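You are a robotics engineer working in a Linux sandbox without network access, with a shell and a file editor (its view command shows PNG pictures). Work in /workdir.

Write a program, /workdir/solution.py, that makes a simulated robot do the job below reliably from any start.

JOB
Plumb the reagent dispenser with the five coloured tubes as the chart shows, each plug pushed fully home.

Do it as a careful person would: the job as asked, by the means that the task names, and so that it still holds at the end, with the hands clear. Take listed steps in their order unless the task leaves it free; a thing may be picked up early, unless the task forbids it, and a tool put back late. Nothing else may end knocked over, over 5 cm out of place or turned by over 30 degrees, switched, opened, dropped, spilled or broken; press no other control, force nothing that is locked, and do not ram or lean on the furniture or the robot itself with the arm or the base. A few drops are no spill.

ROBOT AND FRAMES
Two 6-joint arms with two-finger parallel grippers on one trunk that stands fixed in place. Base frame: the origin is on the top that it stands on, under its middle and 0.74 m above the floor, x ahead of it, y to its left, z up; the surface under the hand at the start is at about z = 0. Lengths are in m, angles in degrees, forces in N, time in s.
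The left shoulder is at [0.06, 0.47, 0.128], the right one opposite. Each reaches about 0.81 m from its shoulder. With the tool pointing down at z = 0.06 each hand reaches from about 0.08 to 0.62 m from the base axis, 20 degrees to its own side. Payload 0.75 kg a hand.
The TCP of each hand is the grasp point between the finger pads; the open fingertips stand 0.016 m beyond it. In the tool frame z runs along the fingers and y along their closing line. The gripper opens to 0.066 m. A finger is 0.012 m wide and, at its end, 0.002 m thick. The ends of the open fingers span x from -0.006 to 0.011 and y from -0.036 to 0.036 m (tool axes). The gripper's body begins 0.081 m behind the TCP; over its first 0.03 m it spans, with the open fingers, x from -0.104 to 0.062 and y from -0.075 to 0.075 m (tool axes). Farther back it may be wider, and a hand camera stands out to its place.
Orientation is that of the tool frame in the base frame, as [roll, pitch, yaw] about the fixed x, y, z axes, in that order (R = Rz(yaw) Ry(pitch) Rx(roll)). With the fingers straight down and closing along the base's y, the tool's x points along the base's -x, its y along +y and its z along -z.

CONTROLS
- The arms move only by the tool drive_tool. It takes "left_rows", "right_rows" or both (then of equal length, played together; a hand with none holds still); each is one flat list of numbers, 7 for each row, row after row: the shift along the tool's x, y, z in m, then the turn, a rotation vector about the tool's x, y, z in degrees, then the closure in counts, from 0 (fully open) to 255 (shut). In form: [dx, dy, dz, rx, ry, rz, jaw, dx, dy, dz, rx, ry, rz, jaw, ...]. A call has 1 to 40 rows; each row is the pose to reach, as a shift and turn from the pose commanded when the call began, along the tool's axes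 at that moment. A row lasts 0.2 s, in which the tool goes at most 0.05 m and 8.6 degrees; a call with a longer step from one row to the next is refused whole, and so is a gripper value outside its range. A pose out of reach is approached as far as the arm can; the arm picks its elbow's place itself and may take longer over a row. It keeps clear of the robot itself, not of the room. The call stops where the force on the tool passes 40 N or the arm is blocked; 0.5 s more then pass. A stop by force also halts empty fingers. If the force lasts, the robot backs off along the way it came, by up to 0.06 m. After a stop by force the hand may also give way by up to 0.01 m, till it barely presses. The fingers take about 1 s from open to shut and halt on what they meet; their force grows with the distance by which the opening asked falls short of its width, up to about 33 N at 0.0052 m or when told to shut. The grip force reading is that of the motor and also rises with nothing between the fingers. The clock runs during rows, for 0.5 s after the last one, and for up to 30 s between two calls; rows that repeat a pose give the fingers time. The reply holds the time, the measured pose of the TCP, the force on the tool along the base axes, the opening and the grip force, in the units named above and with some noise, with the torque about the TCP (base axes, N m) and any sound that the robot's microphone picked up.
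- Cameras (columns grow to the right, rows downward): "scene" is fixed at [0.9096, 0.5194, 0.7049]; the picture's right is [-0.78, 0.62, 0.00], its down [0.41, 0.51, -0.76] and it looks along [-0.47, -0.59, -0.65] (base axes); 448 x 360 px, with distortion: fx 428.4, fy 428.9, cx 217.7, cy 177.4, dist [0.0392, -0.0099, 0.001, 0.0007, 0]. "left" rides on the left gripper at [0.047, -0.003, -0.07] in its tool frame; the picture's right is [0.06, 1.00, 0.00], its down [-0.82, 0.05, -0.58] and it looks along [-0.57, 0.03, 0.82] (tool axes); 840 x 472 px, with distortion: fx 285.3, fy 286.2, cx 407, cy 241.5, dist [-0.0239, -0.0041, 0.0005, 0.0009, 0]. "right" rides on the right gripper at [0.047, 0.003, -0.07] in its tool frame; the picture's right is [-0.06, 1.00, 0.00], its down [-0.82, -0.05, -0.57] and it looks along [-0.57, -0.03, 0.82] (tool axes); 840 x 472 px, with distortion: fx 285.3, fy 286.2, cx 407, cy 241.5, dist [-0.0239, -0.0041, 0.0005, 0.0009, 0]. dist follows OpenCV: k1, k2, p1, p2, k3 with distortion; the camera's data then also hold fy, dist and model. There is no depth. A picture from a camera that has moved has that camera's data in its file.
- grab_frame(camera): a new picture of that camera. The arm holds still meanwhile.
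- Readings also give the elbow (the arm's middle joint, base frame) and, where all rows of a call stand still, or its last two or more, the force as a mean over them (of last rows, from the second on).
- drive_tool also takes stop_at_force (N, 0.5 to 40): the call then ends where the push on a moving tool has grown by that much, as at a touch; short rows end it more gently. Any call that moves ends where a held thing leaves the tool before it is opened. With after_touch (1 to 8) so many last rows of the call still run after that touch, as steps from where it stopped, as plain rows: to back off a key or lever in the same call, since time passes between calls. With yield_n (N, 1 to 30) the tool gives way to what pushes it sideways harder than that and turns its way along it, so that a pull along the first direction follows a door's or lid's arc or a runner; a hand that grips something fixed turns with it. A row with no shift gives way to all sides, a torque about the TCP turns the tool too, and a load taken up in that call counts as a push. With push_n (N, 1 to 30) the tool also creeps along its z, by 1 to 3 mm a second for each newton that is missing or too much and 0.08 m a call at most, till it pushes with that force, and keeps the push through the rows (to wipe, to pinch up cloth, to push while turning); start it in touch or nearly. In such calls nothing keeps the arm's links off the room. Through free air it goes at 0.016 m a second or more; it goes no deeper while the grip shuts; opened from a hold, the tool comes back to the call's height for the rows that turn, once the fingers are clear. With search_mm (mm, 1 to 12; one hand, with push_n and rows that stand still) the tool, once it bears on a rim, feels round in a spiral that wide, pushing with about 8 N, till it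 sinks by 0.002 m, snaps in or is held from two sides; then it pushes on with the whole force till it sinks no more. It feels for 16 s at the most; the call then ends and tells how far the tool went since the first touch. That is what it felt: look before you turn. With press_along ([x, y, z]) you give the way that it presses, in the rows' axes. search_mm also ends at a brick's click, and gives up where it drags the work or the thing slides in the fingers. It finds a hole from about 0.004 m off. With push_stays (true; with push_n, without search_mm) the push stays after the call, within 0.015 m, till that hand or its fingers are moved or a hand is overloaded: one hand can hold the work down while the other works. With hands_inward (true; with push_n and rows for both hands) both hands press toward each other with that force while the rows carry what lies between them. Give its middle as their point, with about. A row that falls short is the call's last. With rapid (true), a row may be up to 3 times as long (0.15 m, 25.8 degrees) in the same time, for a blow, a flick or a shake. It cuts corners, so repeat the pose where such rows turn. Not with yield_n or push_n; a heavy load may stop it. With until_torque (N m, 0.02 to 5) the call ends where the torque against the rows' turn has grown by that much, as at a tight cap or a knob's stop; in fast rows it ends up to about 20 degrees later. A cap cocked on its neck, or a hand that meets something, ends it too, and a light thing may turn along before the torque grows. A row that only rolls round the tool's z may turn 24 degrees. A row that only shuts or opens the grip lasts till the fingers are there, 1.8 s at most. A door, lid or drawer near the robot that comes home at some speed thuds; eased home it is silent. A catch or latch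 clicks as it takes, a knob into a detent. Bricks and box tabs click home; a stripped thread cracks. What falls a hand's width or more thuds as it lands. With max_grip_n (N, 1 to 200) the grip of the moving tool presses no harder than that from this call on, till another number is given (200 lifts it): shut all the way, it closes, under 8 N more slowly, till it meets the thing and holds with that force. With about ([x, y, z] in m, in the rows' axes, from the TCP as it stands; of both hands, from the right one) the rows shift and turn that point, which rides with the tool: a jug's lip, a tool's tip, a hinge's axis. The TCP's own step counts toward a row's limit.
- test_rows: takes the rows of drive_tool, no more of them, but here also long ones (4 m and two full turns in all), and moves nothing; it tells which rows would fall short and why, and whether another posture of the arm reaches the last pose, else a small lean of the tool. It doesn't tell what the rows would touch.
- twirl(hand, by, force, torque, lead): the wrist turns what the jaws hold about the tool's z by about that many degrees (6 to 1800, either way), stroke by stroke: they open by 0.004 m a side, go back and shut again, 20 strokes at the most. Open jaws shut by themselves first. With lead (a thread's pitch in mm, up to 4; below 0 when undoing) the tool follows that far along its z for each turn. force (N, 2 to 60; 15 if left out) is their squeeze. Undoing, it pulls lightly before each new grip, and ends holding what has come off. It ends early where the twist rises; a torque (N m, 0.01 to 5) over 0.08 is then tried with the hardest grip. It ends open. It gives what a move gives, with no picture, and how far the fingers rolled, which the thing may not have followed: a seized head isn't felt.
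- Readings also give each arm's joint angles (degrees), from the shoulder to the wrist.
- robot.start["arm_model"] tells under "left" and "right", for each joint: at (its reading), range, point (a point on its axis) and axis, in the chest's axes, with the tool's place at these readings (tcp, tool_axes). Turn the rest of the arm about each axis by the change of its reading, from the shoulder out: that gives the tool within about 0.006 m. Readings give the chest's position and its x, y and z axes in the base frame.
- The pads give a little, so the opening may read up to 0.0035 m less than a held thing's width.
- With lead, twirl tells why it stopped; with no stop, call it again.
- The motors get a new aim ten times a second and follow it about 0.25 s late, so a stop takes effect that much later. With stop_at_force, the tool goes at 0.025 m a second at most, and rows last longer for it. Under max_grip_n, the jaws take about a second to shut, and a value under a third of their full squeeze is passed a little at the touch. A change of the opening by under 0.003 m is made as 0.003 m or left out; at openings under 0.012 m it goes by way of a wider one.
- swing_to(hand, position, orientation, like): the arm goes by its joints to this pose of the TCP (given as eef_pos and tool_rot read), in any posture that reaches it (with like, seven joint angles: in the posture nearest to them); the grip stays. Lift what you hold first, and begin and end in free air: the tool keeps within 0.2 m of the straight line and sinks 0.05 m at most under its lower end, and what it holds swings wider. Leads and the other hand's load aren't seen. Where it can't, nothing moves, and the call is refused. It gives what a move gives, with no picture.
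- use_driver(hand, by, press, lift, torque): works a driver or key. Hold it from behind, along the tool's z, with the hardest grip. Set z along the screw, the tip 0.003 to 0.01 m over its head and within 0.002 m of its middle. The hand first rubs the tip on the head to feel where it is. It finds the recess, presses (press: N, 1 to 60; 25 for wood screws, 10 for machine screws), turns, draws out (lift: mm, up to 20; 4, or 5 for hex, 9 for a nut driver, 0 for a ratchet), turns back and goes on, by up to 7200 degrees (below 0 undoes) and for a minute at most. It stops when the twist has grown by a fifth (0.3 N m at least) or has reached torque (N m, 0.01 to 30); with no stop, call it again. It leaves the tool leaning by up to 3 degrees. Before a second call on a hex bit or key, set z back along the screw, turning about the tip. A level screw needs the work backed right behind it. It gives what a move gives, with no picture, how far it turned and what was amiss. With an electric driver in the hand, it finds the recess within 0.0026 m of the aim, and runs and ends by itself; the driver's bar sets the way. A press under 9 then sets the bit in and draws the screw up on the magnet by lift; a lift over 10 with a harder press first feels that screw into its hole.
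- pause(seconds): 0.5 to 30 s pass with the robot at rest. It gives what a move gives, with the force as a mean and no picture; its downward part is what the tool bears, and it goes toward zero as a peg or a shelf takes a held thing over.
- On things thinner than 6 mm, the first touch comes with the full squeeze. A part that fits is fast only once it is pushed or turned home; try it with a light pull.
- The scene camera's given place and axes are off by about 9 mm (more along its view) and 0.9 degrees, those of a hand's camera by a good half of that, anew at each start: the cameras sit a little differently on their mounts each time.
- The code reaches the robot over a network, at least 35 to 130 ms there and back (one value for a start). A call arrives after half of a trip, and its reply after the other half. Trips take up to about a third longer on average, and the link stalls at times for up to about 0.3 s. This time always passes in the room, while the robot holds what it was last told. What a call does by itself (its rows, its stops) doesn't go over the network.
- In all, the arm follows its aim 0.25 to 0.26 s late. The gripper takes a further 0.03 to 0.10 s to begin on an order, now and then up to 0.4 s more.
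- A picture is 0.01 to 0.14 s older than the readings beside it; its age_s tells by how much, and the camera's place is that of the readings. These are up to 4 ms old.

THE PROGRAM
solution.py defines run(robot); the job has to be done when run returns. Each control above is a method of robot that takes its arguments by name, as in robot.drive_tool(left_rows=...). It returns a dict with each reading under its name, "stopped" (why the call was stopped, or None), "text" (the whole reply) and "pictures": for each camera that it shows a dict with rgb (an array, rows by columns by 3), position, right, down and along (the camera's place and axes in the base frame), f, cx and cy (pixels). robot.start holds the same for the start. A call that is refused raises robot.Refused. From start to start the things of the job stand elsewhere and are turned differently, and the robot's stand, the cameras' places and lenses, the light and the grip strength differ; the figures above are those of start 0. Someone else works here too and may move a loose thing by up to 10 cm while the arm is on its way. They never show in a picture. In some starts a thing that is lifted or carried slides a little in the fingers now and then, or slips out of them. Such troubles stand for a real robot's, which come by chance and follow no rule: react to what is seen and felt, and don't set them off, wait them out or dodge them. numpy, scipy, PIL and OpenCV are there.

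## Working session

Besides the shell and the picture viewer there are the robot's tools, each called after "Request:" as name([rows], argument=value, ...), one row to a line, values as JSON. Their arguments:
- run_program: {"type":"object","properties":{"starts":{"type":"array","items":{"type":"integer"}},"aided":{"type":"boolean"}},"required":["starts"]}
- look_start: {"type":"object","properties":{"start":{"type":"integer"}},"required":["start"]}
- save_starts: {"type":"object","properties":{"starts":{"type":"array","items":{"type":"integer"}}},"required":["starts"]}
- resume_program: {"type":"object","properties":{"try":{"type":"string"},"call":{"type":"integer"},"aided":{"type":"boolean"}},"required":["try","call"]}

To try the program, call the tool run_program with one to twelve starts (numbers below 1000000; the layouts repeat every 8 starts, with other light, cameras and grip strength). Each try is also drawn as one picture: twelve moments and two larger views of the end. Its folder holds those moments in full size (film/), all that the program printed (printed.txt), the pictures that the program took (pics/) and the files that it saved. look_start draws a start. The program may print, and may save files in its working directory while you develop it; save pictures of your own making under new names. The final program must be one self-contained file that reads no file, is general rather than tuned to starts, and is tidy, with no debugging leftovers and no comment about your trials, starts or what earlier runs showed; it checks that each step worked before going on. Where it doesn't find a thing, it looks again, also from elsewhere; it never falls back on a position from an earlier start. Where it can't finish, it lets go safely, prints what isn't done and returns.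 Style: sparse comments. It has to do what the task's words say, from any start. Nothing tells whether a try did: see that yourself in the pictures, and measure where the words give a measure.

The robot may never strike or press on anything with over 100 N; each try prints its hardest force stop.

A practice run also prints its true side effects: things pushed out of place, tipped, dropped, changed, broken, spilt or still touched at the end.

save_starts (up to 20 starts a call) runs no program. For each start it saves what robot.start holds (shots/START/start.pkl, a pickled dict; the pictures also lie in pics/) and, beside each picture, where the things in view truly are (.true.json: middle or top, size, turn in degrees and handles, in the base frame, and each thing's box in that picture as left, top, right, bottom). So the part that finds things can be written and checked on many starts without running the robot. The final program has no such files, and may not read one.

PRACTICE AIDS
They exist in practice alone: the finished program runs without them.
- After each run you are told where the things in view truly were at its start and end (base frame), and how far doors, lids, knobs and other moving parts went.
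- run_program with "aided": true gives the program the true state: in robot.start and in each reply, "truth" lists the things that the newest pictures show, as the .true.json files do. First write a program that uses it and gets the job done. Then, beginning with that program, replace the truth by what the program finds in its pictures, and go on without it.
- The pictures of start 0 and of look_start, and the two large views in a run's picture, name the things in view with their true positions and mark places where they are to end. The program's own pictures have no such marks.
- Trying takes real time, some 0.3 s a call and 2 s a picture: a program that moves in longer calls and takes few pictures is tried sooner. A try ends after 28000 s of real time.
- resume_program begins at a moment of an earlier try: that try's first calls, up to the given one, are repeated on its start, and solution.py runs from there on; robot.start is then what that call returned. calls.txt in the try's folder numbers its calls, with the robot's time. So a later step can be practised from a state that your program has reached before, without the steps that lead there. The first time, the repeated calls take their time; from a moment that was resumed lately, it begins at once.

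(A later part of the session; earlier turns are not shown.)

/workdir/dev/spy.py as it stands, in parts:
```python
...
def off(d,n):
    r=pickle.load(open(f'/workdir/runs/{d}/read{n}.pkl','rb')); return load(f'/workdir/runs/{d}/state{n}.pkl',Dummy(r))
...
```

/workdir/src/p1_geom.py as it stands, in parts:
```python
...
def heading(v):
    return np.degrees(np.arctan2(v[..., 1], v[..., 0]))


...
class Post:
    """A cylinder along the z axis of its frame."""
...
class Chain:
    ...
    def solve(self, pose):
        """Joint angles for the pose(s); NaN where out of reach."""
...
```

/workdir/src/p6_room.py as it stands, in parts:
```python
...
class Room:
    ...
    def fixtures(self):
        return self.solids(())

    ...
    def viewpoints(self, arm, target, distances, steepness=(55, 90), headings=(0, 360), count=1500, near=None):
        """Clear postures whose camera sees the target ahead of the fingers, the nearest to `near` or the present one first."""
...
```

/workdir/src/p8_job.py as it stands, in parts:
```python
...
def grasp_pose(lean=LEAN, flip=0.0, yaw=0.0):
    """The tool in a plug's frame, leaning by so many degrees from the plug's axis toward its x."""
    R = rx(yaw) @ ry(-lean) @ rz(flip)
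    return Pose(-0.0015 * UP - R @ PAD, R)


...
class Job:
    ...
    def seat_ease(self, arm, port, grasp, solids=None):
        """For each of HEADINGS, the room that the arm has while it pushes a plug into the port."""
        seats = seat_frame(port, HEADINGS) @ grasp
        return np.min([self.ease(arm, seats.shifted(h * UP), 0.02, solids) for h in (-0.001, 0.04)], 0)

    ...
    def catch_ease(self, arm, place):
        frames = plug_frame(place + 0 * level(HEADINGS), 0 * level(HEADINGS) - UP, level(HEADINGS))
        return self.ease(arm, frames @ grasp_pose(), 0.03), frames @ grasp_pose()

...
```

```bash
cd /workdir; cat src/p6_room.py src/p7_survey.py
```

```text
# ---------------------------------------------------------------- keeping clear

TABLE = Box((-2, 2), (-2, 2), (-1, 0))
HULL = Box((-0.045, 0.045), (-0.36, 0.284), (0, 0.16))
BEHIND = [Box((-0.06, 0), (-0.25, 0.36), (0, 0.305), CHART_FACE.shifted([-0.07, 0, 0]))]


class Room:
    """What the arms have to keep clear of, in the dispenser's frame."""

    def __init__(self, arms):
        self.arms, self.chart, self.plugged, self.hanging = arms, BEHIND, {}, []
        self.random = np.random.default_rng(0)

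    def other(self, arm):
        return self.arms[arm is self.arms[0]]

    @property
    def base(self):
        """The robot's base frame."""
        arm = max(self.arms, key=lambda a: len(a.sightings))
        return arm.chain.shoulder @ arm.nominal.shoulder.inverse()

    def fixtures(self):
        return self.solids(())

    def solids(self, plugged=None):
        stems = [part for port in (self.plugged if plugged is None else plugged) for part in stem(port)]
        return [Group(HULL, DISPENSER + stems), TABLE, MAST.placed(self.base)] + self.chart + self.hanging

    def spheres(self, arm, q, gap=None, tips=True):
        gap = arm.gap if gap is None else gap
        centres, radii = arm.chain.spheres(q, gap)
        if not tips:
            return centres, radii
        ends = [[0.0025, s * (gap / 2 + 0.003), 0.011] for s in (-1, 1)]
        if arm.held:
            ends += list(arm.held.frame.out([0.016 * UP, 0 * UP]))
        tool = arm.chain.tool(q)
        ends = tool.p[..., None, :] + np.array(ends) @ np.swapaxes(tool.R, -1, -2)
        return np.concatenate([centres, ends], -2), np.r_[radii, [0.007] * ends.shape[-2]]

    def free(self, arm, q, solids=None, **hand):
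        """The least distance from the arm in these postures to the solids."""
        centres, radii = self.spheres(arm, q, **hand)
        return (distance_to(self.solids() if solids is None else solids, centres) - radii).min(-1)

    def apart(self, arm, q, theirs=None, **hand):
        """The least distance between the arm in these postures and the other one, less a margin."""
        other = self.other(arm)
        (a, ra), (b, rb) = self.spheres(arm, q, **hand), self.spheres(other, other.q if theirs is None else theirs)
        squares = np.sum(a * a, -1)[..., None] + np.sum(b * b, -1)[..., None, :] - 2 * a @ np.swapaxes(b, -1, -2)
        return (np.sqrt(np.maximum(squares, 0)) - ra[:, None] - rb).min((-1, -2)) - 0.01

    def clearance(self, arm, q, **hand):
        return np.minimum(self.free(arm, q, **hand), self.apart(arm, q, **hand))

    def route(self, goals, margin=0.02, leeway=None, effort=400):
        """A clear path (rows x arms x joints) to the goals (arm: posture), or None; `leeway` must stay positive on it too."""
        arms = list(goals)
        ends = np.array([[arm.q for arm in arms], list(goals.values())])
        solids = self.solids()

        def distances(path):
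            between = self.apart(arms[0], path[:, 0], path[:, 1] if len(arms) > 1 else None)
            return np.stack([self.free(arm, path[:, k], solids) for k, arm in enumerate(arms)] + [between], 1)

        def lifted(end, height):
            return np.array([arm.chain.solve(arm.chain.tool(q).shifted(height * UP)) for arm, q in zip(arms, ends[end])])

        def shortfall(corners):
            if np.isnan(corners).any():
                return np.inf
            path = dense(corners, 3.0)
            places = [arm.chain.tool(path[:, k]).p for k, arm in enumerate(arms)]
            gone = np.stack([norm(p[:, None] - p[[0, -1]]) for p in places], -1)
            gone = np.concatenate([gone, gone.max(-1, keepdims=True)], -1)
            spare = [distances(path) - np.minimum(margin, (at_ends - 0.003 + 0.2 * gone).min(1))]
            spare += [0.002 * (arm.chain.slack(path[:, k]) - min(arm.chain.slack(ends[:, k]).min(), 0) + 1) for k, arm in enumerate(arms)]
            spare += [leeway(dict(zip(arms, np.swapaxes(path, 0, 1))))] if leeway else []
            return sum(np.maximum(-part, 0).sum() for part in spare)

        at_ends, tried = distances(ends), []
        for a, b in sorted(itertools.product((0, 0.04, 0.08, 0.14), repeat=2), key=sum):
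            corners = np.array([ends[0], *np.linspace(lifted(0, a), lifted(1, b), 7)[int(a == 0):7 - (b == 0)], ends[1]])
            tried.append((shortfall(corners), corners))
            if tried[-1][0] == 0:
                return corners
        lack, corners = min(tried, key=lambda way: way[0])
        for _ in range(effort):
            bump = np.exp(-((np.arange(len(corners)) - self.random.uniform(1, len(corners) - 2)) / self.random.uniform(0.6, 3)) ** 2)
            bump[[0, -1]] = 0
            push = self.random.normal(size=ends[0].shape) * [1, 1, 1, 2, 2, 2] * self.random.uniform(1, 12)
            trial = corners + bump[:, None, None] * push * (self.random.random(push.shape) < 0.4)
            if (less := shortfall(trial)) < lack:
                lack, corners = less, trial
            if lack == 0:
                return corners
        return None

    def go(self, goals, pace=0.035, **options):
        path = self.route(goals, **options)
        if path is None:
            raise Trouble("no clear way for the arm")
        follow(list(goals), path, pace)

    def viewpoints(self, arm, target, distances, steepness=(55, 90), headings=(0, 360), count=1500, near=None):
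        """Clear postures whose camera sees the target ahead of the fingers, the nearest to `near` or the present one first."""
        draw = self.random.uniform
        sight = (rz(draw(*headings, count)) @ ry(draw(*steepness, count)))[..., 0]
        x = unit(np.cross(np.cross(sight, level(draw(0, 360, count))), sight))
        R = np.stack([x, np.cross(sight, x), sight], -1) @ ry(12)
        eyes = target - sight * draw(*distances, count)[:, None]
        q = arm.chain.solve(Pose(eyes - apply(R, arm.mount.p), R))
        keep = arm.chain.slack(q) > 5
        keep[keep] = [not hidden_by(DISPENSER, eye, target[None] + 0.004 * UP)[0] for eye in eyes[keep]]
        q = q[keep]
        q = q[self.clearance(arm, q) > 0.03] if len(q) else q
        return q[np.argsort(norm((q - (arm.q if near is None else near)) * [2, 2, 2, 1, 1, 0.7]))]


# ---------------------------------------------------------------- getting to know the bench

class Survey:
    """Finds the dispenser, the chart and the tubes, and calibrates the arms on the way."""

    def __init__(self, link, room):
        self.link, self.room, self.views = link, room, []

    def park(self, arm):
        outward = 1 if arm.side == "left" else -1
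        q = arm.nominal.solve(Pose((0.36, 0.44 * outward, 0.26), ry(170)))
        if np.abs(q - arm.q).max() > 5:
            self.room.go({arm: q})

    def view(self, arm, postures):
        """A picture from the first of the postures that the arm can get to, or None."""
        for q in postures[:4]:
            path = self.room.route({arm: q})
            if path is not None:
                follow([arm], path)
                return arm.look()
        return None

    @staticmethod
    def new_postures(arm, postures, eyes=None):
        """The postures, first those that are far from these eyes, or else from the arm's earlier sightings."""
        if eyes is None:
            novelty = cdist(postures, [q for q, _, _ in arm.sightings]).min(1) / 60
        else:
            novelty = cdist((arm.chain.tool(postures) @ arm.mount).p, eyes + [9 * UP]).min(1) / 0.15
        return postures[np.argsort(-np.minimum(novelty, 1), kind="stable")]

    def first_sight(self, arm):
        """Looks for the dispenser, first where the arm believes it to be."""
        side = 0.08 if arm.side == "left" else -0.12
        elsewhere = [self.room.base.out((x, y + side, 0.06)) for y in (0, -side) for x in (0.25, 0.4, 0.12)]
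        for target in [np.array([0, side, 0.06]), np.array([0.02, 0, 0.06])] + elsewhere:
            postures = self.room.viewpoints(arm, target, (0.27, 0.34), (60, 90), count=3000)
            view = self.view(arm, postures[np.abs(arm.chain.tool(postures).R[:, 1, 1]) > 0.85])
            if view is None:
                continue
            base = arm.chain.shoulder @ arm.nominal.shoulder.inverse()
            frame, score = find_dispenser(view.at(base.inverse() @ view.pose))
            if score > 12:
                arm.stand_in(frame)
                view.pose = arm.tool @ arm.mount
                if arm.sight(view):
                    return
                arm.stand_in(base.inverse())
        raise Trouble("the dispenser was not found")

    def calibrate(self, arm):
        self.first_sight(arm)
        side = 1 if arm.side == "left" else -1
        for x, y in itertools.islice(itertools.cycle(((0, 0), (0.03, 0.15), (0.08, 0.04), (0.08, 0.14))), 10):
            target = np.array([x, side * y - 0.03, 0.12 if side * y < -0.06 and x < 0.05 else 0.065])
            view = self.view(arm, self.new_postures(arm, self.room.viewpoints(arm, target, (0.24, 0.32), (60, 90))))
            if view is not None and arm.sight(view):
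                self.views.append(view)
            if len(arm.sightings) >= 5:
                return
        raise Trouble("the dispenser could not be seen well enough")

    def study_chart(self, arm, scene):
        """Finds the chart and returns what it says."""
        views = list(self.views)
        frame, score = find_chart(views + [scene], Pose((-0.25, 0.05, 0)), 0.25)
        for attempt in range(8):
            target = frame.out(on_chart([self.room.random.uniform(-0.1, 0.1) if attempt else -0.03], [0.17]))[0]
            if score < 12 and attempt % 2:
                target = np.array([-0.25, self.room.random.uniform(-0.15, 0.2), 0.15])
            if attempt in (3, 6):
                self.park(arm)
                arm = self.room.other(arm)
            far = 0.12 - target[0]
            postures = self.room.viewpoints(arm, target, (far, far + 0.15), (10, 60), (130, 230), 6000)
            view = self.view(arm, self.new_postures(arm, postures, [view.pose.p for view in views[len(self.views):]]))
            if view is None:
                continue
            views.append(view)
            frame, score = find_chart(views, Pose((-0.25, 0.05, 0)), 0.25)
            wanted = read_chart(views, frame)
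            if wanted:
                self.room.chart = [part.placed(frame) for part in CHART]
                return wanted
        raise Trouble("the chart could not be read")

    def begin(self):
        """Returns the two ports of each colour."""
        left, right = self.room.arms
        frame, _ = find_dispenser(View(self.link.robot.start["pictures"]["scene"]))
        for arm in self.room.arms:
            arm.stand_in(frame)
        for arm in self.room.arms:
            self.park(arm)
        scene = self.link.picture("scene")
        frame, _ = find_dispenser(scene)
        for arm in self.room.arms:
            arm.stand_in(frame)
        self.calibrate(left)
        self.park(left)
        right.stand_in(self.room.base.inverse())
        self.calibrate(right)
        wanted = self.study_chart(right, scene.at(self.room.base @ scene.pose))
        for arm in self.room.arms:
            self.park(arm)
        return wanted
```

```bash
cd /workdir; cat src/p8_job.py
```

```text
# ---------------------------------------------------------------- the job

PAD = np.array([0.0025, 0, 0.0125])
LEAN = 53.0
DANGLE_HEIGHT = 0.075
HOVER = 0.0145


def grasp_pose(lean=LEAN, flip=0.0, yaw=0.0):
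    """The tool in a plug's frame, leaning by so many degrees from the plug's axis toward its x."""
    R = rx(yaw) @ ry(-lean) @ rz(flip)
    return Pose(-0.0015 * UP - R @ PAD, R)


def seat_frame(port, degrees):
    """The frame of a plug that is home in the port, with its x toward this heading."""
    y, z = PORTS[port]
    x = level(degrees)
    return plug_frame(np.array([0, y, z + BODY_HALF]) + 0 * x, 0 * x - UP, x)


def on_bench(place):
    return BENCH.distance(place) < 0 and distance_to(DISPENSER[1:6], place) > 0.003 and distance_to(CAPS, place) > 0.006


class Job:
    def __init__(self, robot):
        self.link = Link(robot)
        self.arms = [Arm(self.link, side) for side in SIDES]
        self.room = Room(self.arms)
        self.survey = Survey(self.link, self.room)
        self.wanted, self.hang, self.tether = {}, {}, {}

    # ---- planning

    def ease(self, arm, tools, gap, solids=None):
        """How much room the arm has with the tool in these poses, in metres; nearness to a joint's limit counts as less."""
        q = arm.chain.solve(tools)
        ease = 0.002 * arm.chain.slack(q).clip(-10, 10)
        able = ease > 0
        if able.any():
            solids = self.room.solids() if solids is None else solids
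            ease[able] = np.minimum(ease[able], self.room.free(arm, q[able], solids, gap=gap, tips=False))
        return ease

    def seat_ease(self, arm, port, grasp, solids=None):
        """For each of HEADINGS, the room that the arm has while it pushes a plug into the port."""
        seats = seat_frame(port, HEADINGS) @ grasp
        return np.min([self.ease(arm, seats.shifted(h * UP), 0.02, solids) for h in (-0.001, 0.04)], 0)

    def best_seat(self, arm, port, grasp, partner, near=None):
        """The plug's frame in the port that suits the arm best, and the room it then has; `partner` is the tube's other port."""
        seats, ease = seat_frame(port, HEADINGS), self.seat_ease(arm, port, grasp)
        q = arm.chain.solve(seats @ grasp)
        cost = 6 * np.exp(-ease / 0.005) + np.exp(-arm.chain.slack(q) / 15) + 0.5 * level(HEADINGS) @ unit(mouth(partner) - mouth(port))
        best = np.nanargmin(cost + np.nan_to_num(norm(q - (q if near is None else near))) / 200)
        return seats[best], ease[best]

    def schedule(self, below):
        """Orders the tubes and shares out their ports so that the hands have most room; `below` lists (lower, upper) tubes."""
        bare = {(arm, port): self.seat_ease(arm, port, grasp_pose(), self.room.fixtures()) for arm in self.arms for port in PORTS}
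        beside = {(arm, port, other): self.seat_ease(arm, port, grasp_pose(), stem(other))
                  for arm, port in bare for other in PORTS if 0 < abs(PORTS[other][0] - PORTS[port][0]) < 0.12}

        def cost(arm, port, taken):
            ease = np.min([bare[arm, port]] + [beside.get((arm, port, other), bare[arm, port]) for other in taken], 0).max()
            return np.exp(-ease / 0.004)

        plans = {frozenset(): (0.0, [])}
        for count in range(len(COLOURS)):
            for done, (sum_so_far, steps) in [item for item in plans.items() if len(item[0]) == count]:
                taken = [port for colour in done for port in self.wanted[colour]]
                for colour, (a, b), flip in itertools.product(COLOURS, (self.arms, self.arms[::-1]), (1, -1)):
                    first, second = self.wanted[colour][::flip]
                    crossed = (a.side == "left") == (PORTS[first][0] < PORTS[second][0])
                    total = sum_so_far + cost(a, first, taken) + cost(b, second, taken + [first]) + 0.1 * crossed
                    total += sum(0.3 for lower, upper in below if lower == colour and upper not in done)
                    if colour not in done and total < plans.get(done | {colour}, (np.inf,))[0]:
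                        plans[done | {colour}] = (total, steps + [(colour, {a: first, b: second})])
        return plans[frozenset(COLOURS)][1]

    def grasps(self, arm, plug, others=()):
        """The arm's ways to take the plug, the best first: cost, the plug's frame, and the tool in it."""
        if plug.lying:
            g = grid(lean=(LEAN, 60, 70, 80, 90, 105, 120), flip=(0, 180), yaw=(0, -12, 12, -24, 24), roll=(0,))
        else:
            g = grid(lean=(LEAN, 60, 70, 90), flip=(0, 180), yaw=(0,), roll=np.arange(0, 360, 10))
        frames = plug_frame(plug.frame.p, plug.axis) @ Pose(np.zeros((len(g["roll"]), 3)), rz(g["roll"]))
        grasps = grasp_pose(g["lean"], g["flip"], g["yaw"])
        tools = frames @ grasps
        solids = [solid for solid in self.room.solids() if solid not in self.room.hanging]
        ease = np.minimum(self.ease(arm, tools, 0.03, solids), self.ease(arm, tools.back(0.05), 0.03, solids))
        able = np.nonzero(ease > 0.001)[0]
        q = arm.chain.solve(tools[able])
        ease[able] = np.minimum(ease[able], self.room.apart(arm, q, gap=0.03))
        cost = np.abs(g["lean"] - LEAN) / 10 + g["flip"] / 60 + np.abs(g["yaw"]) / 12 + 4 * np.exp(-ease / 0.005)
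        cost[able] += 2 * np.exp(-self.room.free(arm, q, others, gap=0.028) / 0.003)
        return [(cost[k], frames[k], grasps[k]) for k in np.argsort(cost) if ease[k] > 0.001]

    # ---- taking hold

    def close_in(self, arm, plug, frame, grasp, gap):
        """From a stand-off, homes in on the plug by eye and takes it."""
        for back in (0.05, 0.02):
            arm.settle((frame @ grasp).back(back), 0.002, 1)
            view = arm.look()
            plug = self.follow_plug(plug, view)
            frame = plug_frame(plug.frame.p, plug.axis * [1, 1, not plug.lying], frame.R[:, 0])
        arm.settle(frame @ grasp, tries=2)
        expected = arm.tool.inverse() @ plug.frame
        arm.grip(0)
        if not 0.0115 < arm.gap < 0.0175:
            raise Trouble(f"the fingers did not close on the {plug.colour} plug")
        arm.held = Plug(plug.colour, Pose(expected.p * [1, 0, 1], plug_frame(UP, expected.R[:, 2] * [1, 0, 1], expected.R[:, 0]).R))

    def follow_plug(self, plug, view):
        """The plug as one more picture shows it."""
        g = grid(x=np.arange(-10, 11, 2), y=np.arange(-10, 11, 2))
        shifts = 0.001 * np.c_[g["x"], g["y"]] @ (np.eye(3)[:2] if plug.lying else view.pose.R.T[:2])
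        centres = plug.frame.p + shifts[np.argsort(norm(shifts))]
        axes = (rz(np.array([0, -10, 10, -20, 20]) * plug.lying) @ plug.frame.R)[..., 2]
        scores = plug_scores(view, plug.colour, centres, axes)
        i, j = np.unravel_index(np.argmax(scores), scores.shape)
        if scores[i, j] < 0.35:
            raise Trouble(f"the {plug.colour} plug is no longer where it was")
        if plug.lying:
            start = plug_frame(centres[i] * [1, 1, 0] + BODY_FLAT * UP, axes[j] * [1, 1, 0])
            return Plug(plug.colour, refine_plug([view], plug.colour, start, (0.0005, 0.003, 0.003), (8, 1, 3), (8, 6, 4, 3, 2)).frame, [view])
        return Plug(plug.colour, refine_any_roll([view], plug.colour, Pose(centres[i], plug.frame.R), 0.005, (4, 4, 20)).frame, [view])

    def inspect(self, arm):
        """Measures how the plug sits in the fingers; returns the picture."""
        if arm.gap < 0.0115:
            arm.held = None
            raise Trouble("a plug slipped out of the fingers")
        view, plug = arm.look(), arm.held
        own = view.at(arm.mount)
        along = plug.frame.p + np.array([0, -2, 2, -4, 4, -6, 6, -9, 9])[:, None] * 0.001 * plug.axis
        start = Pose(along[np.argmax(plug_scores(own, plug.colour, along, plug.axis[None], ()))], plug.frame.R)
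        fit = refine_any_roll([own], plug.colour, start, 0.002, (5, 5, 20))
        arm.held = Plug(plug.colour, fit.frame, score=fit.share)
        return view

    def pick(self, colour):
        plugs = find_plugs(self.survey.views, colour, on_bench)[:2]
        options = []
        for arm, plug in itertools.product(self.arms, plugs):
            others = [Post((0, 0), BODY_RADIUS, (-0.012, 0.02), p.frame) for p in plugs if p is not plug]
            options += [(cost, frame, grasp, arm, plug) for cost, frame, grasp in self.grasps(arm, plug, others)[:1]]
        if not options:
            raise Trouble(f"no {colour} plug within reach")
        _, frame, grasp, arm, plug = min(options, key=lambda option: option[0])
        arm.grip(0.029)
        self.room.go({arm: arm.chain.solve((frame @ grasp).back(0.05))})
        self.close_in(arm, plug, frame, grasp, 0.029)
        arm.slide(arm.tool.back(0.02).shifted(0.02 * UP))
        self.inspect(arm)

    def catch_ease(self, arm, place):
        frames = plug_frame(place + 0 * level(HEADINGS), 0 * level(HEADINGS) - UP, level(HEADINGS))
        return self.ease(arm, frames @ grasp_pose(), 0.03), frames @ grasp_pose()

    def hoist(self, holder, goal):
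        """Rises to the goal's height as steeply as it can, so that the tube is not dragged over the others."""
        shoulder = holder.chain.shoulder.p
        for part in (0, 0.25, 0.5, 0.75):
            place = goal.p + (1 - part) * (holder.tool.p - goal.p) * [1, 1, 0]
            q = holder.chain.solve(Pose(place, rz(heading(place - shoulder) - heading(goal.p - shoulder)) @ goal.R))
            path = self.room.route({holder: q}, 0.03) if holder.chain.slack(q) > 0 and norm(place - goal.p) > 0.05 else None
            if path is not None:
                return follow([holder], path, 0.025)

    def dangle(self, holder):
        """Lifts the held plug till the other one hangs where the other hand can get at it; returns that place."""
        catcher, colour = self.room.other(holder), holder.held.colour
        middle = np.mean([PORTS[port][0] for port in self.wanted[colour]])
        g = grid(x=(0.12, 0.15), y=np.arange(-0.24, 0.25, 0.03), yaw=np.arange(0, 360, 15), rise=(0, 20, 40))
        places = np.c_[g["x"], g["y"], np.full(len(g["x"]), DANGLE_HEIGHT)]
        raised = (self.hang[colour] + 0.0007 * g["rise"])[:, None] * UP + 0.06 * level(g["yaw"])
        tools = plug_frame(places + raised, (rz(g["yaw"]) @ ry(-g["rise"]))[..., 0]) @ holder.grasp
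        spots, index = np.unique(places, axis=0, return_inverse=True)
        choice = np.array([np.sum(self.catch_ease(catcher, spot + [0.02, 0, 0])[0] > 0.015) for spot in spots])[index.ravel()]
        q = holder.chain.solve(tools)
        toward = heading(places - holder.chain.shoulder.p)
        cost = np.abs(g["y"] - middle) / 0.1 + 3 * np.exp(-choice / 6) + 3 * np.exp(-self.ease(holder, tools, 0.015) / 0.005)
        cost += np.abs(g["rise"] - 20) / 80 + np.abs(wrap(heading(tools.R[..., 2]) - toward)) / 60 + np.nan_to_num(norm(q - holder.q)) / 300
        for k in np.argsort(cost)[:6]:
            if holder.chain.slack(q[k]) > 0 and self.room.route({holder: q[k]}, 0.03) is not None:
                self.hoist(holder, tools[k])
                self.room.go({holder: q[k]}, 0.025, margin=0.03)
                return places[k]
        raise Trouble("no room to let the tube hang")

    def spot_hanging(self, catcher, colour, place):
        """The plug that hangs near this place."""
        top = self.room.other(catcher).tool.p[2]
        self.room.hanging = [Post(place[:2], 0.04, (0, top))]
        ease, tools = self.catch_ease(catcher, place)
        best = tools[np.argmax(ndimage.uniform_filter1d(ease, 9, mode="wrap"))]
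        facing = heading(best.R[:, 2])
        views = []
        for _ in range(4):
            postures = self.room.viewpoints(catcher, place, (0.2, 0.26), (25, 50), (facing - 45, facing + 45), 4000, catcher.chain.solve(best))
            eyes = [view.pose.p for view in views] + [9 * UP]
            view = self.survey.view(catcher, postures[cdist((catcher.chain.tool(postures) @ catcher.mount).p, eyes).min(1) > 0.07])
            views += [view] * (view is not None)
            plugs = find_plugs(views, colour, lambda p: norm((p - place)[:2]) < 0.15 and p[2] < top - 0.08 and on_bench(p)) if views[1:] else []
            if plugs:
                return plugs[0]
        raise Trouble(f"the free {colour} plug was not found")

    def catch(self, holder):
        catcher, colour = self.room.other(holder), holder.held.colour
        catcher.grip(FULL_GAP)
        plug = self.spot_hanging(catcher, colour, self.dangle(holder))
        self.room.hanging = [Post(plug.frame.p[:2], 0.01, (0, plug.frame.p[2] + 0.1))]
        options = self.grasps(catcher, plug)
        if not options:
            raise Trouble(f"the free {colour} plug is out of reach")
        _, frame, grasp = options[0]
        catcher.grip(0.036)
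        self.room.go({catcher: catcher.chain.solve((frame @ grasp).back(0.05))})
        self.room.hanging = []
        self.close_in(catcher, plug, frame, grasp, 0.036)
        self.inspect(catcher)
        self.tether[colour] = norm(self.tail(holder, holder.q) - self.tail(catcher, catcher.q))

    # ---- plugging in

    @staticmethod
    def tail(arm, q):
        """Where the tube is, a little behind the held plug."""
        return (arm.chain.tool(q) @ arm.held.frame @ Pose(-0.035 * UP)).p

    def carry(self, ports):
        """Takes the first arm's plug over its port, while the other hand follows with its own as near as it may."""
        (first, port), (second, later) = ports.items()
        tether = self.tether[first.held.colour]
        seat, _ = self.best_seat(first, port, first.grasp, later, first.q)
        hover = (seat @ first.grasp).shifted(HOVER * UP)
        busy = first.chain.solve(Pose([hover.p + 0.02 * UP, hover.p - HOVER * UP, hover.back(0.06).p], [hover.R] * 3))
        own, _ = self.best_seat(second, later, second.grasp, port, second.q)
        g = grid(x=np.arange(-0.12, 0.19, 0.03), y=np.arange(-0.15, 0.16, 0.03), z=(0.03, 0.06, 0.1, 0.14), yaw=(0, -30, 30))
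        shifts = np.c_[g["x"], g["y"], g["z"]]
        tools = Pose(own.p + shifts, rz(g["yaw"]) @ own.R) @ second.grasp
        q = second.chain.solve(tools)
        able = (self.ease(second, tools, 0.015) > 0.015) & (norm(self.tail(second, q) - self.tail(first, busy[1])) < tether - 0.03)
        q, cost = q[able], (norm(shifts) / 0.05 + np.abs(g["yaw"]) / 60)[able]
        apart = np.min([self.room.apart(second, q, theirs) for theirs in busy], 0)

        def slack(paths):
            return tether + 0.004 - norm(self.tail(first, paths[first]) - self.tail(second, paths[second]))

        for k in np.argsort(cost + 4 * np.exp(-apart / 0.01))[:5]:
            path = self.room.route({first: busy[0], second: q[k]}, leeway=slack) if apart[k] > 0.005 else None
            if path is not None:
                follow([first, second], path, 0.025)
                return seat
        raise Trouble("no clear way to the ports")

    def locate(self, arm, port):
        """What has to be put before the arm's poses to make them true near this port."""
        view = self.inspect(arm)
        body = Post((0, 0), BODY_RADIUS + 0.001, (-0.02, BODY_HALF + 0.001))
        nose = Post((0, 0), NOSE.radius + 0.001, (0, NOSE.z[1] + 0.001))
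        fit = sight_port(view, port, self.room.plugged, [part.placed(arm.tool @ arm.held.frame) for part in (body, nose)])
        return fit.frame @ view.pose.inverse()

    def align(self, arm, port, seat):
        """Brings the plug's nose over the bore by eye; returns the seat as the arm's own readings have it."""
        goal = seat
        for _ in range(4):
            arm.settle((goal @ arm.grasp).shifted(HOVER * UP), 0.001, 2)
            goal = self.locate(arm, port).inverse() @ seat
            miss = arm.tool.step_to((goal @ arm.grasp).shifted(HOVER * UP))
            if norm(miss[:3]) < 0.0035 and norm(miss[3:]) < np.radians(4):
                return goal
        raise Trouble(f"the plug could not be lined up with {port}")

    def insert(self, arm, port, seat):
        """Feels for the bore with a light push, then pushes harder till the plug snaps home."""
        def height():
            return (arm.tool @ arm.held.frame).p[2] - goal.p[2]

        for attempt, (ahead, aside) in enumerate(PROBES):
            if attempt % 3 == 0:
                goal = self.align(arm, port, seat)
            home = (goal @ arm.grasp).shifted(goal.R @ [-ahead, aside, 0])
            arm.settle(home.shifted(0.013 * UP), 0.0007, 2)
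            arm.press([home.shifted(0.01 * UP)], 1)
            heard = arm.press([home.shifted(0.0085 * UP)], 4)
            if 0.0082 < height() < 0.0102:
                heard += arm.press([home.shifted(0.0075 * UP)], 7)
            if height() < 0.0082:
                break
        else:
            arm.slide(home.shifted(0.025 * UP))
            raise Trouble(f"the bore of {port} was not found")
        home = home.shifted((arm.tool.p - home.p) * [1, 1, 0])
        for force in (8, 11, 14, 17, 20, 23, 26):
            if "snap" in heard:
                break
            heard = arm.press([home.shifted(max(height() - 0.003, -0.001) * UP)], force)
        arm.press([arm.tool], 0)
        self.room.plugged[port] = arm.held.colour
        self.let_go(arm)
        if not self.is_home(arm, port):
            raise Trouble(f"the plug in {port} is not home")

    def let_go(self, arm):
        arm.grip(0.027)
        arm.slide(arm.tool.back(0.035), 0.012)

    def is_home(self, arm, port):
        view = arm.look()
        view.pose = sight_port(view, port, self.room.plugged, []).frame
        fit = refine_any_roll([view], self.room.plugged[port], seat_frame(port, heading(view.pose.p - mouth(port))), (0.0003, 0.0003, 0.003), (1, 1, 20))
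        self.last = fit, view
        return fit.share > 0.4 and fit.frame.p[2] - seat_frame(port, 0).p[2] < 0.0012

    def follow_on(self, arm, port, partner):
        """Takes the second plug of a tube over its port."""
        seat, ease = self.best_seat(arm, port, arm.grasp, partner, arm.q)
        anchor, tether = seat_frame(partner, 0).out(-0.035 * UP), self.tether[arm.held.colour]
        self.room.go({arm: arm.chain.solve((seat @ arm.grasp).shifted((HOVER + 0.02) * UP))}, 0.025,
                     leeway=lambda paths: tether - 0.015 - norm(self.tail(arm, paths[arm]) - anchor))
        return seat

    def plumb(self, colour, ports):
        (first, port), (second, later) = ports.items()
        self.pick(colour)
        self.catch(first if first.held else second)
        self.insert(first, port, self.carry(ports))
        self.survey.park(first)
        self.insert(second, later, self.follow_on(second, later, port))
        self.survey.park(second)


PROBES = 0.001 * np.array([(-0.5, 0), (-2, 0), (1.2, 0), (-0.5, 0), (-3.3, 0), (2.6, 0), (-1, 1.5), (-1, -1.5), (0.5, 0)])
HEADINGS = np.arange(0, 360, 5.0)
```

```bash
cd /workdir; cat dev/core.py dev/rec.py dev/spy.py dev/e9.py dev/e10.py dev/mont.py; cat solution.py; ls runs/028_start3 runs/028_start3/pics
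```

```text
import glob
for _f in sorted(glob.glob('/workdir/src/p*.py')): exec(compile(open(_f).read(),_f,'exec'),globals())
np.set_printoptions(precision=4,suppress=True,linewidth=170)
import pickle,json,time
"""dev harness: logs looks, saves state at checkpoints"""
from draw import *
import mont,os,traceback,core
D6=np.array([1e3,1e3,1e3,57.3,57.3,57.3])
class Rec:
    calls=0; looks=[]; t0=time.process_time()
def patch(robot,shot=None,calls=0):
    Rec.calls=calls; Rec.looks=[]; Rec.pics=0
    if shot is not None:
        if robot.start.get('pictures'): open('skip','w')
        z=pickle.load(open(f'/workdir/shots/{shot}/start.pkl','rb')); robot.start['pictures']=z['pictures']; robot.start['arm_model']=z['arm_model']
    if hasattr(Link,'_call'): return
    Link._call=Link.call; Arm._look=Arm.look
    def call(self,name,**k):
        Rec.calls+=1; Rec.pics+=name=='grab_frame'; return self._call(name,**k)
    def look(self):
        v=self._look(); v.n=Rec.pics; v.side=self.side
        Rec.looks.append(dict(n=Rec.pics,call=Rec.calls,side=self.side,pose=v.pose,mount=self.mount,gap=self.gap,q=self.q,truth=self.link.readings.get('truth'))); pickle.dump(Rec.looks,open('looks.pkl','wb')); return v
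    Link.call=call; Arm.look=look
class P(pickle.Pickler):
    def persistent_id(self,o):
        if isinstance(o,Link): return ('link',)
        if isinstance(o,View): return ('view',getattr(o,'dir',os.getcwd()),getattr(o,'n',None),getattr(o,'side',None),o.pose.p.tolist(),o.pose.R.tolist(),np.packbits(o.mask).tobytes()) if hasattr(o,'n') else ('none',)
def save(obj,name=None): P(open(name or f'state{Rec.calls}.pkl','wb')).dump(obj)
def picture(d,n,side):
    fs=sorted((x for x in glob.glob(d+'/pics/*.png') if '/000_' not in x),key=lambda x:int(os.path.basename(x).split('_')[0]))
    if os.path.exists(d+'/skip'): fs=fs[1:]
    f=fs[n-1][:-4]; assert f.endswith(side),(f,side); j=json.load(open(f+'.json')); j=j.get('camera',j); j['rgb']=cv2.imread(f+'.png')[...,::-1]; return j
def load(f,link=None):
    class U(pickle.Unpickler):
        def persistent_load(self,i):
            if i[0]=='link': return link
            if i[0]=='none': return None
            v=View(picture(*i[1:4])); v.dir,v.n,v.side=i[1:4]; v.pose=Pose(i[4],i[5]); v.mask=np.unpackbits(np.frombuffer(i[6],np.uint8)).reshape(v.mask.shape)>0; return v
    return U(open(f,'rb')).load()
def oldview(d,n):
    e=[e for e in pickle.load(open(d+'/looks.pkl','rb')) if e['n']==n][0]; v=View(picture(d,n,e['side'])); v.pose=e['pose']; mask_fingers(v,e['mount'],e['gap'],2); v.e=e; return v
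def crop(v,P,frames=(),half=90,scale=3):
    im=canvas(v,scale)
    for f in frames: dots(im,v,f.out(np.r_[hexagon(BODY_HALF),hexagon(-BODY_HALF),[[0,0,NOSE.z[1]],[0,0,SLEEVE.z[0]]]]),scale=scale)
    u=(v.project(P)*scale).astype(int).clip(0,[im.shape[1],im.shape[0]]); h=half*scale
    return cv2.copyMakeBorder(im,h,h,h,h,0)[u[1]:u[1]+2*h,u[0]:u[0]+2*h].copy()
from rec import *
def truth(job,col):
    B=job.room.base; return [(np.array(t['centre'])-Rec.F,t['yaw'],t['tilt']) for t in job.link.readings.get('truth',[]) if t['name']==col+' plug']
def spy():
    Rec.ims=[]
    if hasattr(Job,'_spied'): return
    Job._spied=1
    f0=Job.follow_plug; i0=Job.inspect; s0=Job.spot_hanging; l0=Job.locate; p0=core.sight_port
    def follow_plug(self,plug,view):
        try: r=f0(self,plug,view)
        except Trouble: Rec.ims.append(crop(view,plug.frame.p,[plug.frame],100,2)); raise
        print(' follow',view.n,(plug.frame.step_to(r.frame)*D6).round(1),'tilt',round(angle(r.axis,-UP))); return r
    def inspect(self,arm):
        h=arm.held.frame; v=i0(self,arm); g=arm.grasp; print(' held',arm.side[0],v.n,'gap',arm.gap,'pad',(g.out(PAD)*1e3).round(1),'lean',angle(g.R[:,2],UP).round(1),'chg',(h.step_to(arm.held.frame)*D6).round(1),round(arm.held.score,2))
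        return v
    def spot(self,c,col,place):
        p=s0(self,c,col,place); o=self.room.other(c); H=o.tool@o.held.frame; print(' hanging',col,'want',place.round(3),'at',p.frame.p.round(3),'held',H.p.round(3),H.R[:,2].round(2),'tilt',round(angle(p.axis,-UP)),len(p.views))
        return p
    def sight_port(view,port,plugged,screens):
        f=p0(view,port,plugged,screens); Rec.last=(view,f,screens,plugged); return f
    def locate(self,arm,port):
        fix=l0(self,arm,port); v,f,sc,pl=Rec.last; P=fix@arm.tool@arm.held.frame; tip=P.out(NOSE.z[1]*UP)-mouth(port); d=level(heading(f.frame.R[:,2]))
        print(' port',port,'fix',(v.pose.step_to(f.frame)*D6).round(1),f.found,round(f.share,2),'tip depth/side/up',(np.array([tip@d,tip@np.cross(UP,d),tip[2]])*1e3).round(1),'tilt',angle(P.R[:,2],-UP).round(1))
        w=v.at(f.frame); im=canvas(w,3)
        for g in dispenser_edges(w.pose.p,pl,[s.placed(fix) for s in sc]): dots(im,w,g.points,(0,255,0),3)
        for g in plug_edges(P.into(w.pose.p),arm.held.colour,True): dots(im,w,P.out(g.points),(255,0,255),3)
        u=(w.project(mouth(port)+.008*UP)*3).astype(int); Rec.ims.append(cv2.copyMakeBorder(im,300,300,300,300,0)[u[1]+100:u[1]+500,u[0]+100:u[0]+500][::-1,::-1].copy())
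        return fix
    h0=Job.is_home; pr0=Arm.press
    def is_home(self,arm,port):
        r=h0(self,arm,port); f,v=self.last; self.last=None; print(' home',port,r,((f.frame.p-seat_frame(port,0).p)*1e3).round(1),round(f.share,2),[t for t in truth(self,self.room.plugged[port]) if abs(t[0][1]-PORTS[port][0])<.01]); Rec.ims.append(crop(v,f.frame.p,[f.frame],100,2)[::-1,::-1].copy()); return r
    def press(self,poses,force):
        h=pr0(self,poses,force); P=self.tool@self.held.frame; port=min(PORTS,key=lambda p:abs(PORTS[p][0]-P.p[1])); print(f' [{force}N',round((P.p[2]-seat_frame(port,0).p[2])*1e3,1),h[7:]+']',end=''); return h
    Job.is_home=is_home; Arm.press=press
    Job.follow_plug=follow_plug; Job.inspect=inspect; Job.spot_hanging=spot; Job.locate=locate; core.sight_port=sight_port
def resume(robot,d,n,shot):
    patch(robot,shot,n); spy(); link=Link(robot); job=load(f'/workdir/runs/{d}/state{n}.pkl',link); Rec.F=np.array([.125,.05,0]) if shot%8 in(1,6,7) else np.array([.375,0,0]); return job
def check(job): save(job); print('calls',Rec.calls)
def finish(cols=4,s=1):
    if Rec.ims: mont.mont(Rec.ims[-24:],'m.png',cols,s)
class Dummy:
    def __init__(s,r): s.readings=r
def off(d,n):
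    r=pickle.load(open(f'/workdir/runs/{d}/read{n}.pkl','rb')); return load(f'/workdir/runs/{d}/state{n}.pkl',Dummy(r))
def check(job): save(job); pickle.dump({k:v for k,v in job.link.readings.items() if k!='pictures'},open(f'read{Rec.calls}.pkl','wb')); print('calls',Rec.calls)
def brief(r,a):
    s=a.side; return f"t={r['time']} stop={r['stopped']} F={r[s+'_wrist_force']} w={r[s+'_width']} "+' '.join(l for l in r['text'].split('\n') if not l.startswith(('left','right','chest','time')))
from spy import *
def run(robot):
    job=resume(robot,'020_start3',65,3); log=[]
    for a in job.arms: a.load=0
    try:
        (a,port),(b,later)=job.ports.items(); plan=job.schedule([])
        job.insert(a,port,job.seat); job.survey.park(a)
        job.insert(b,later,job.follow_on(b,later,port)); job.survey.park(b); check(job); robot.grab_frame(camera='scene'); Rec.calls+=1; Rec.pics+=1
        for col,ports in plan[1:3]:
            print(col); job.plumb(col,ports); check(job); job.link.picture('scene')
    except Exception: print(traceback.format_exc()[-700:])
    finish(6,.6)
from spy import *
def run(robot):
    link=Link(robot); a=Arm(link,'left'); log=[]; a.jaw=255
    def hold(q):
        drive([a],np.concatenate([paced([a],np.array([a.aim,q])[:,None],.02),np.array([q,q,q])[:,None]])); log.append((a.aim,a.q,a.reading('wrist_force'),a.reading('moment')))
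    a.swing(a.chain.solve(Pose([.4,.42,.3],ry(170)))); R=ry(170)
    a.slide(Pose([.4,.42,.03],R))
    for k in range(24):
        a.bear(-.002*UP)
        if a.reading('wrist_force')[2]>15: break
    print(a.tool.p,a.reading('wrist_force')); q0=a.aim
    for j,m in enumerate((1.5,.6,.7,4,2,3)):
        for sg in (.5,1,-.5,-1): hold(q0+sg*m*np.eye(6)[j])
    hold(q0); a.slide(Pose([.4,.42,.1],R))
    pickle.dump((log,a.nominal),open('log.pkl','wb'))
import sys,cv2,numpy as np
def mont(files,out,cols=2,scale=1.0,crop=None):
    ims=[]
    for f in files:
        im=cv2.imread(f) if isinstance(f,str) else f
        if crop: im=im[crop[1]:crop[3],crop[0]:crop[2]]
        im=cv2.resize(im,None,fx=scale,fy=scale,interpolation=cv2.INTER_CUBIC if scale>1 else cv2.INTER_AREA)
        if isinstance(f,str): cv2.putText(im,f.split('/')[-1][:-4],(4,14),0,.5,(255,0,255),1)
        ims.append(im)
    H=max(i.shape[0] for i in ims);W=max(i.shape[1] for i in ims)
    o=np.zeros((H*((len(ims)+cols-1)//cols),W*cols,3),np.uint8)
    for k,i in enumerate(ims): o[k//cols*H:k//cols*H+i.shape[0],k%cols*W:k%cols*W+i.shape[1]]=i
    cv2.imwrite(out,o)
if __name__=='__main__':
    a=sys.argv[1:];crop=None
    if a[0].startswith('c'): crop=list(map(int,a.pop(0)[1:].split(',')))
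    mont(a[2:],'/workdir/tmp/m.png',int(a[0]),float(a[1]),crop)
import sys; sys.path.insert(0,'/workdir/dev')
from e9 import run
runs/028_start3:
calls.txt
film
film.png
looks.pkl
m.png
pics
printed.txt
read98.pkl
skip
solution.py
state98.pkl

runs/028_start3/pics:
086_left.json
086_left.png
089_left.json
089_left.png
092_left.json
092_left.png
105_left.json
105_left.png
111_right.json
111_right.png
122_right.json
122_right.png
125_scene.json
125_scene.png
129_right.json
129_right.png
132_right.json
132_right.png
137_right.json
137_right.png
```

```bash
cd /workdir; cat runs/028_start3/printed.txt | tail -30; tail -45 runs/028_start3/calls.txt | cut -c1-120; ls runs/028_start3/pics | tail -20; cat dev/draw.py
```

```text
 held l 1 gap 0.0146 pad [-1.4  0.  -0.9] lean 50.6 chg [-0.3 -0.   0.4  0.3  6.3  1. ] 0.85
 port valve 1 fix [-1.6  0.4 -0.1 -0.1  0.3 -0.2] 49 0.83 tip depth/side/up [-3.5 -1.9  4.1] tilt 6.6
 held l 2 gap 0.0146 pad [-1.2  0.  -1. ] lean 52.0 chg [-0.1 -0.1  0.2  0.4  1.4 -0.3] 0.86
 port valve 1 fix [-1.7  0.4 -0.  -0.2  0.4 -0.3] 43 0.66 tip depth/side/up [ 0.2 -1.2  4.8] tilt 1.4
 [1N 11.0 ] [4N 8.6 ] [7N 6.5 ] [8N 5.0 ] [11N 1.2 snap] [0N 1.2 ] home valve 1 True [ 0.3 -0.3  0.7] 0.7 [(array([ 0.   , -0.072,  0.07 ]), -40.0, 0)]
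 held r 4 gap 0.0146 pad [-0.6 -0.  -0.9] lean 54.8 chg [-0.1 -0.   0.1  0.6  1.2 -0.4] 0.65
 port bottle C fix [ 1.3 -0.4 -0.1  0.1  0.3  0.3] 38 0.58 tip depth/side/up [-1.  -1.4  3.4] tilt 1.2
 [1N 10.7 ] [4N 8.3 ] [7N 6.7 ] [8N 5.1 ] [11N 0.8 snap] [0N 0.9 ] home bottle C True [-0.1  0.2  0.7] 0.63 [(array([ 0.   , -0.157,  0.129]), -24.0, 1)]
calls 98
red
 follow 7 [-0.2 -0.4  0.3 -0.6 -1.9 -0.2] tilt 90
 follow 8 [ 0.3 -0.1  0.1  0.1  0.2  0.1] tilt 90
 held r 9 gap 0.0146 pad [-0.2 -0.1 -1.1] lean 53.5 chg [-0.3  0.1  0.4 -0.9  0.6 -0.3] 0.76
File "/workdir/src/p8_job.py", line 334, in plumb
    self.catch(first if first.held else second)
    ~~~~~~~~~~^^^^^^^^^^^^^^^^^^^^^^^^^^^^^^^^^
  File "/workdir/src/p8_job.py", line 217, in catch
    plug = self.spot_hanging(catcher, colour, self.dangle(holder))
  File "/workdir/dev/spy.py", line 17, in spot
    p=s0(self,c,col,place); o=self.room.other(c); H=o.tool@o.held.frame; print(' hanging',col,'want',place.round(3),'at',p.frame.p.round(3),'held',H.p.round(3),H.R[:,2].round(2),'tilt',round(angle(p.axis,-UP)),len(p.views))
  File "/workdir/src/p8_job.py", line 212, in spot_hanging
    raise Trouble(f"the free {colour} plug was not found")
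core.Trouble: the free red plug was not found

69 110.3 s drive_tool
70 111.1 s drive_tool
71 111.2 s grab_frame
72 112.3 s drive_tool
73 113.0 s drive_tool
74 114.6 s drive_tool
75 116.0 s drive_tool
76 117.2 s drive_tool
77 118.8 s drive_tool
78 120.2 s drive_tool
79 121.4 s drive_tool
80 122.4 s drive_tool
81 123.6 s drive_tool
82 123.7 s grab_frame
83 127.8 s drive_tool
84 128.6 s drive_tool
85 129.6 s drive_tool
86 130.4 s drive_tool
87 130.5 s grab_frame
88 131.5 s drive_tool
89 132.9 s drive_tool
90 134.3 s drive_tool
91 135.5 s drive_tool
92 137.1 s drive_tool
93 138.5 s drive_tool
94 139.7 s drive_tool
95 140.9 s drive_tool
96 142.1 s drive_tool
97 142.1 s grab_frame
98 146.6 s drive_tool
99 146.6 s grab_frame
100 149.1 s drive_tool
101 152.9 s drive_tool
102 153.7 s drive_tool
103 153.7 s grab_frame
104 155.3 s drive_tool
105 155.3 s grab_frame
106 156.7 s drive_tool
107 157.4 s drive_tool
108 158.6 s drive_tool
109 159.6 s drive_tool
110 159.7 s grab_frame
111 161.4 s drive_tool
112 166.1 s drive_tool
113 167.3 s drive_tool
086_left.json
086_left.png
089_left.json
089_left.png
092_left.json
092_left.png
105_left.json
105_left.png
111_right.json
111_right.png
122_right.json
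122_right.png
125_scene.json
125_scene.png
129_right.json
129_right.png
132_right.json
132_right.png
137_right.json
137_right.png
from core import *
def canvas(view,scale=1):
    im=np.clip(view.rgb[...,::-1]*210,0,255).astype(np.uint8)
    im=cv2.resize(im,None,fx=scale,fy=scale,interpolation=cv2.INTER_CUBIC)
    m=cv2.resize(view.mask.astype(np.uint8),None,fx=scale,fy=scale,interpolation=cv2.INTER_NEAREST)
    cv2.drawContours(im,cv2.findContours(m,cv2.RETR_LIST,cv2.CHAIN_APPROX_NONE)[0],-1,(255,255,0),1)
    return im
def dots(im,view,P,col=(255,0,255),scale=1,r=1):
    for u in view.project(np.reshape(P,(-1,3))):
        u=(u+.5)*scale-.5
        if -5<u[0]<im.shape[1]+5 and -5<u[1]<im.shape[0]+5: cv2.circle(im,tuple(np.round(u*16).astype(int).tolist()),r*16,col,-1,cv2.LINE_AA,4)
def readtool(st,s): return Pose(st[s+'_eef_pos'],Rotation.from_euler('xyz',st[s+'_tool_rot'],degrees=True).as_matrix())
```

View /workdir/runs/028_start3/film.png

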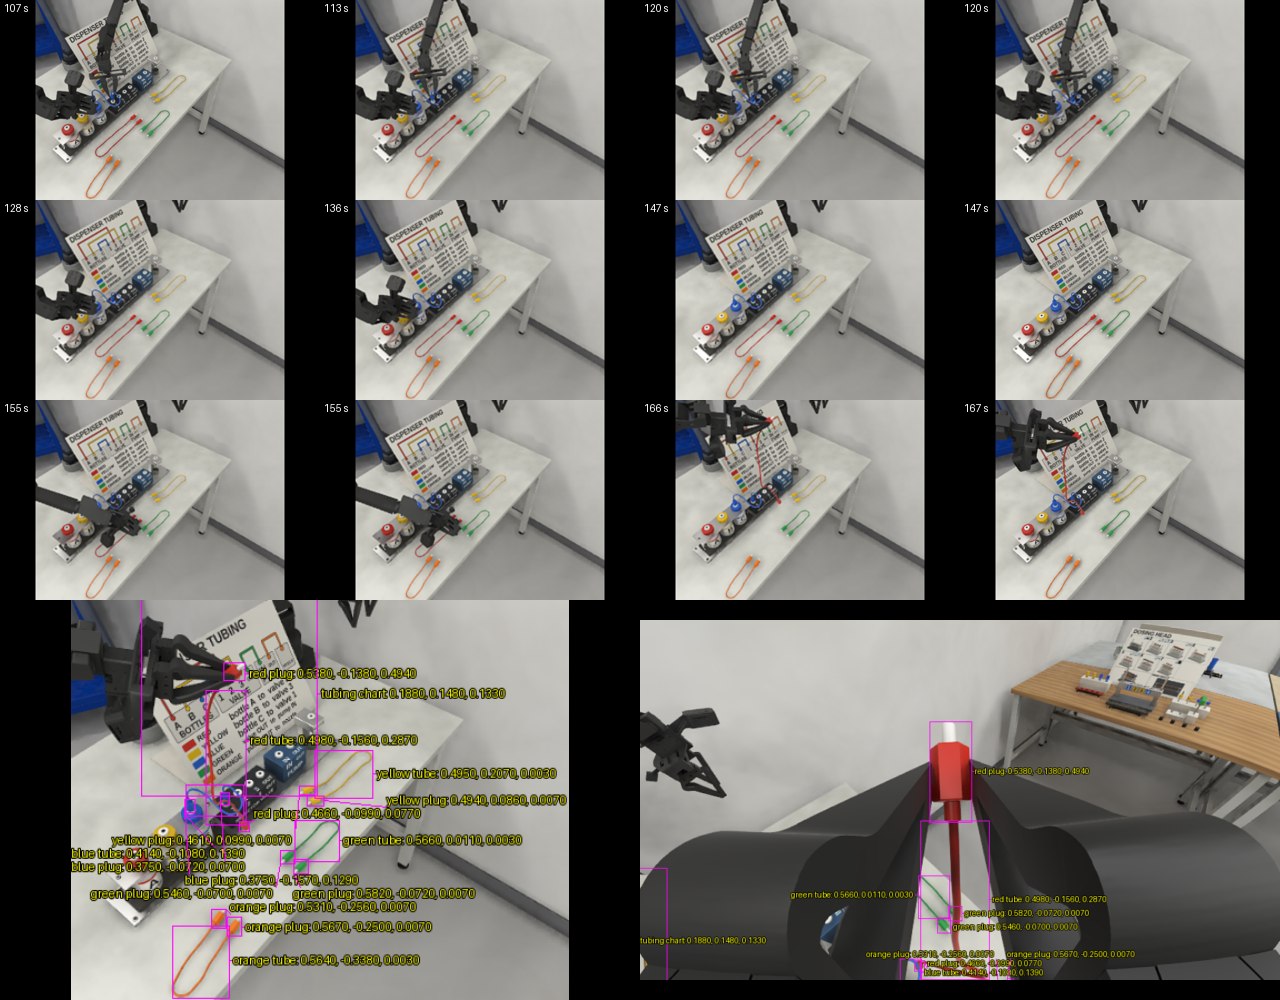

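```bash
cd /workdir/dev; cat > t22.py <<'E'
from spy import *
job=off('028_start3',98); L,R=job.arms
for y in np.arange(-.21,.1,.03):
    row=[]
    for x in (.12,.15):
        place=np.array([x,y,.075]); job.room.hanging=[]
        ease,tools=job.catch_ease(L,place); best=tools[np.argmax(ndimage.uniform_filter1d(ease,9,mode='wrap'))]; facing=heading(best.R[:,2])
        job.room.hanging=[Post(place[:2],.04,(0,.49))]
        p=job.room.viewpoints(L,place,(.2,.26),(25,50),(facing-45,facing+45),4000,L.chain.solve(best))
        row.append((int((ease>.015).sum()),int(facing),len(p)))
    print(round(y,2),row)
job.room.hanging=[]
for arm in job.arms:
    for port in PORTS:
        e=job.seat_ease(arm,port,grasp_pose(),job.room.fixtures()); ok=HEADINGS[e>.004]
        print(arm.side[0],port,len(ok),' '.join(str(int(h)) for h in ok[::2]))
E
python t22.py
```

```text
-0.21 [(0, 180, 0), (0, 180, 0)]
-0.18 [(0, 180, 0), (0, 180, 0)]
-0.15 [(0, 180, 0), (0, 180, 0)]
-0.12 [(0, 0, 240), (0, -94, 425)]
-0.09 [(0, -89, 1202), (0, -89, 1017)]
-0.06 [(0, -79, 1773), (0, -69, 1900)]
-0.03 [(0, -74, 2126), (0, -79, 1937)]
0.0 [(2, -79, 2129), (0, -79, 2046)]
0.03 [(14, -84, 2233), (10, -79, 2113)]
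0.06 [(16, -94, 2108), (13, -84, 2202)]
0.09 [(16, -99, 2201), (17, -89, 2239)]
l bottle A 0 
l bottle B 0 
l bottle C 0 
l valve 1 8 90 100 110 140
l valve 2 12 75 85 95 105 135 145
l valve 3 14 60 70 80 90 100 110 145
l valve OUT 19 40 50 60 70 80 90 100 110 140 150
l pump IN 16 20 30 40 50 60 120 150 210
l pump OUT 11 15 25 155 210 220 230
l nozzle 45 20 30 40 50 60 70 80 90 100 110 120 130 160 170 180 190 200 210 220 230 240 250 260
r bottle A 48 85 95 105 115 125 135 145 155 165 175 185 195 220 230 240 250 260 270 280 290 300 310 320 330
r bottle B 45 100 110 120 130 140 150 160 170 180 190 200 230 240 250 260 270 280 290 300 310 320 330 340
r bottle C 44 110 120 130 140 150 160 170 180 190 200 210 235 245 255 265 275 285 295 305 315 325 335
r valve 1 6 125 135 145
r valve 2 6 200 210 325
r valve 3 12 205 215 225 300 310 320
r valve OUT 19 205 215 225 255 265 275 285 295 305 315
r pump IN 17 210 220 230 250 260 270 280 290 300
r pump OUT 16 215 225 235 245 255 265 275 285
r nozzle 0 
```

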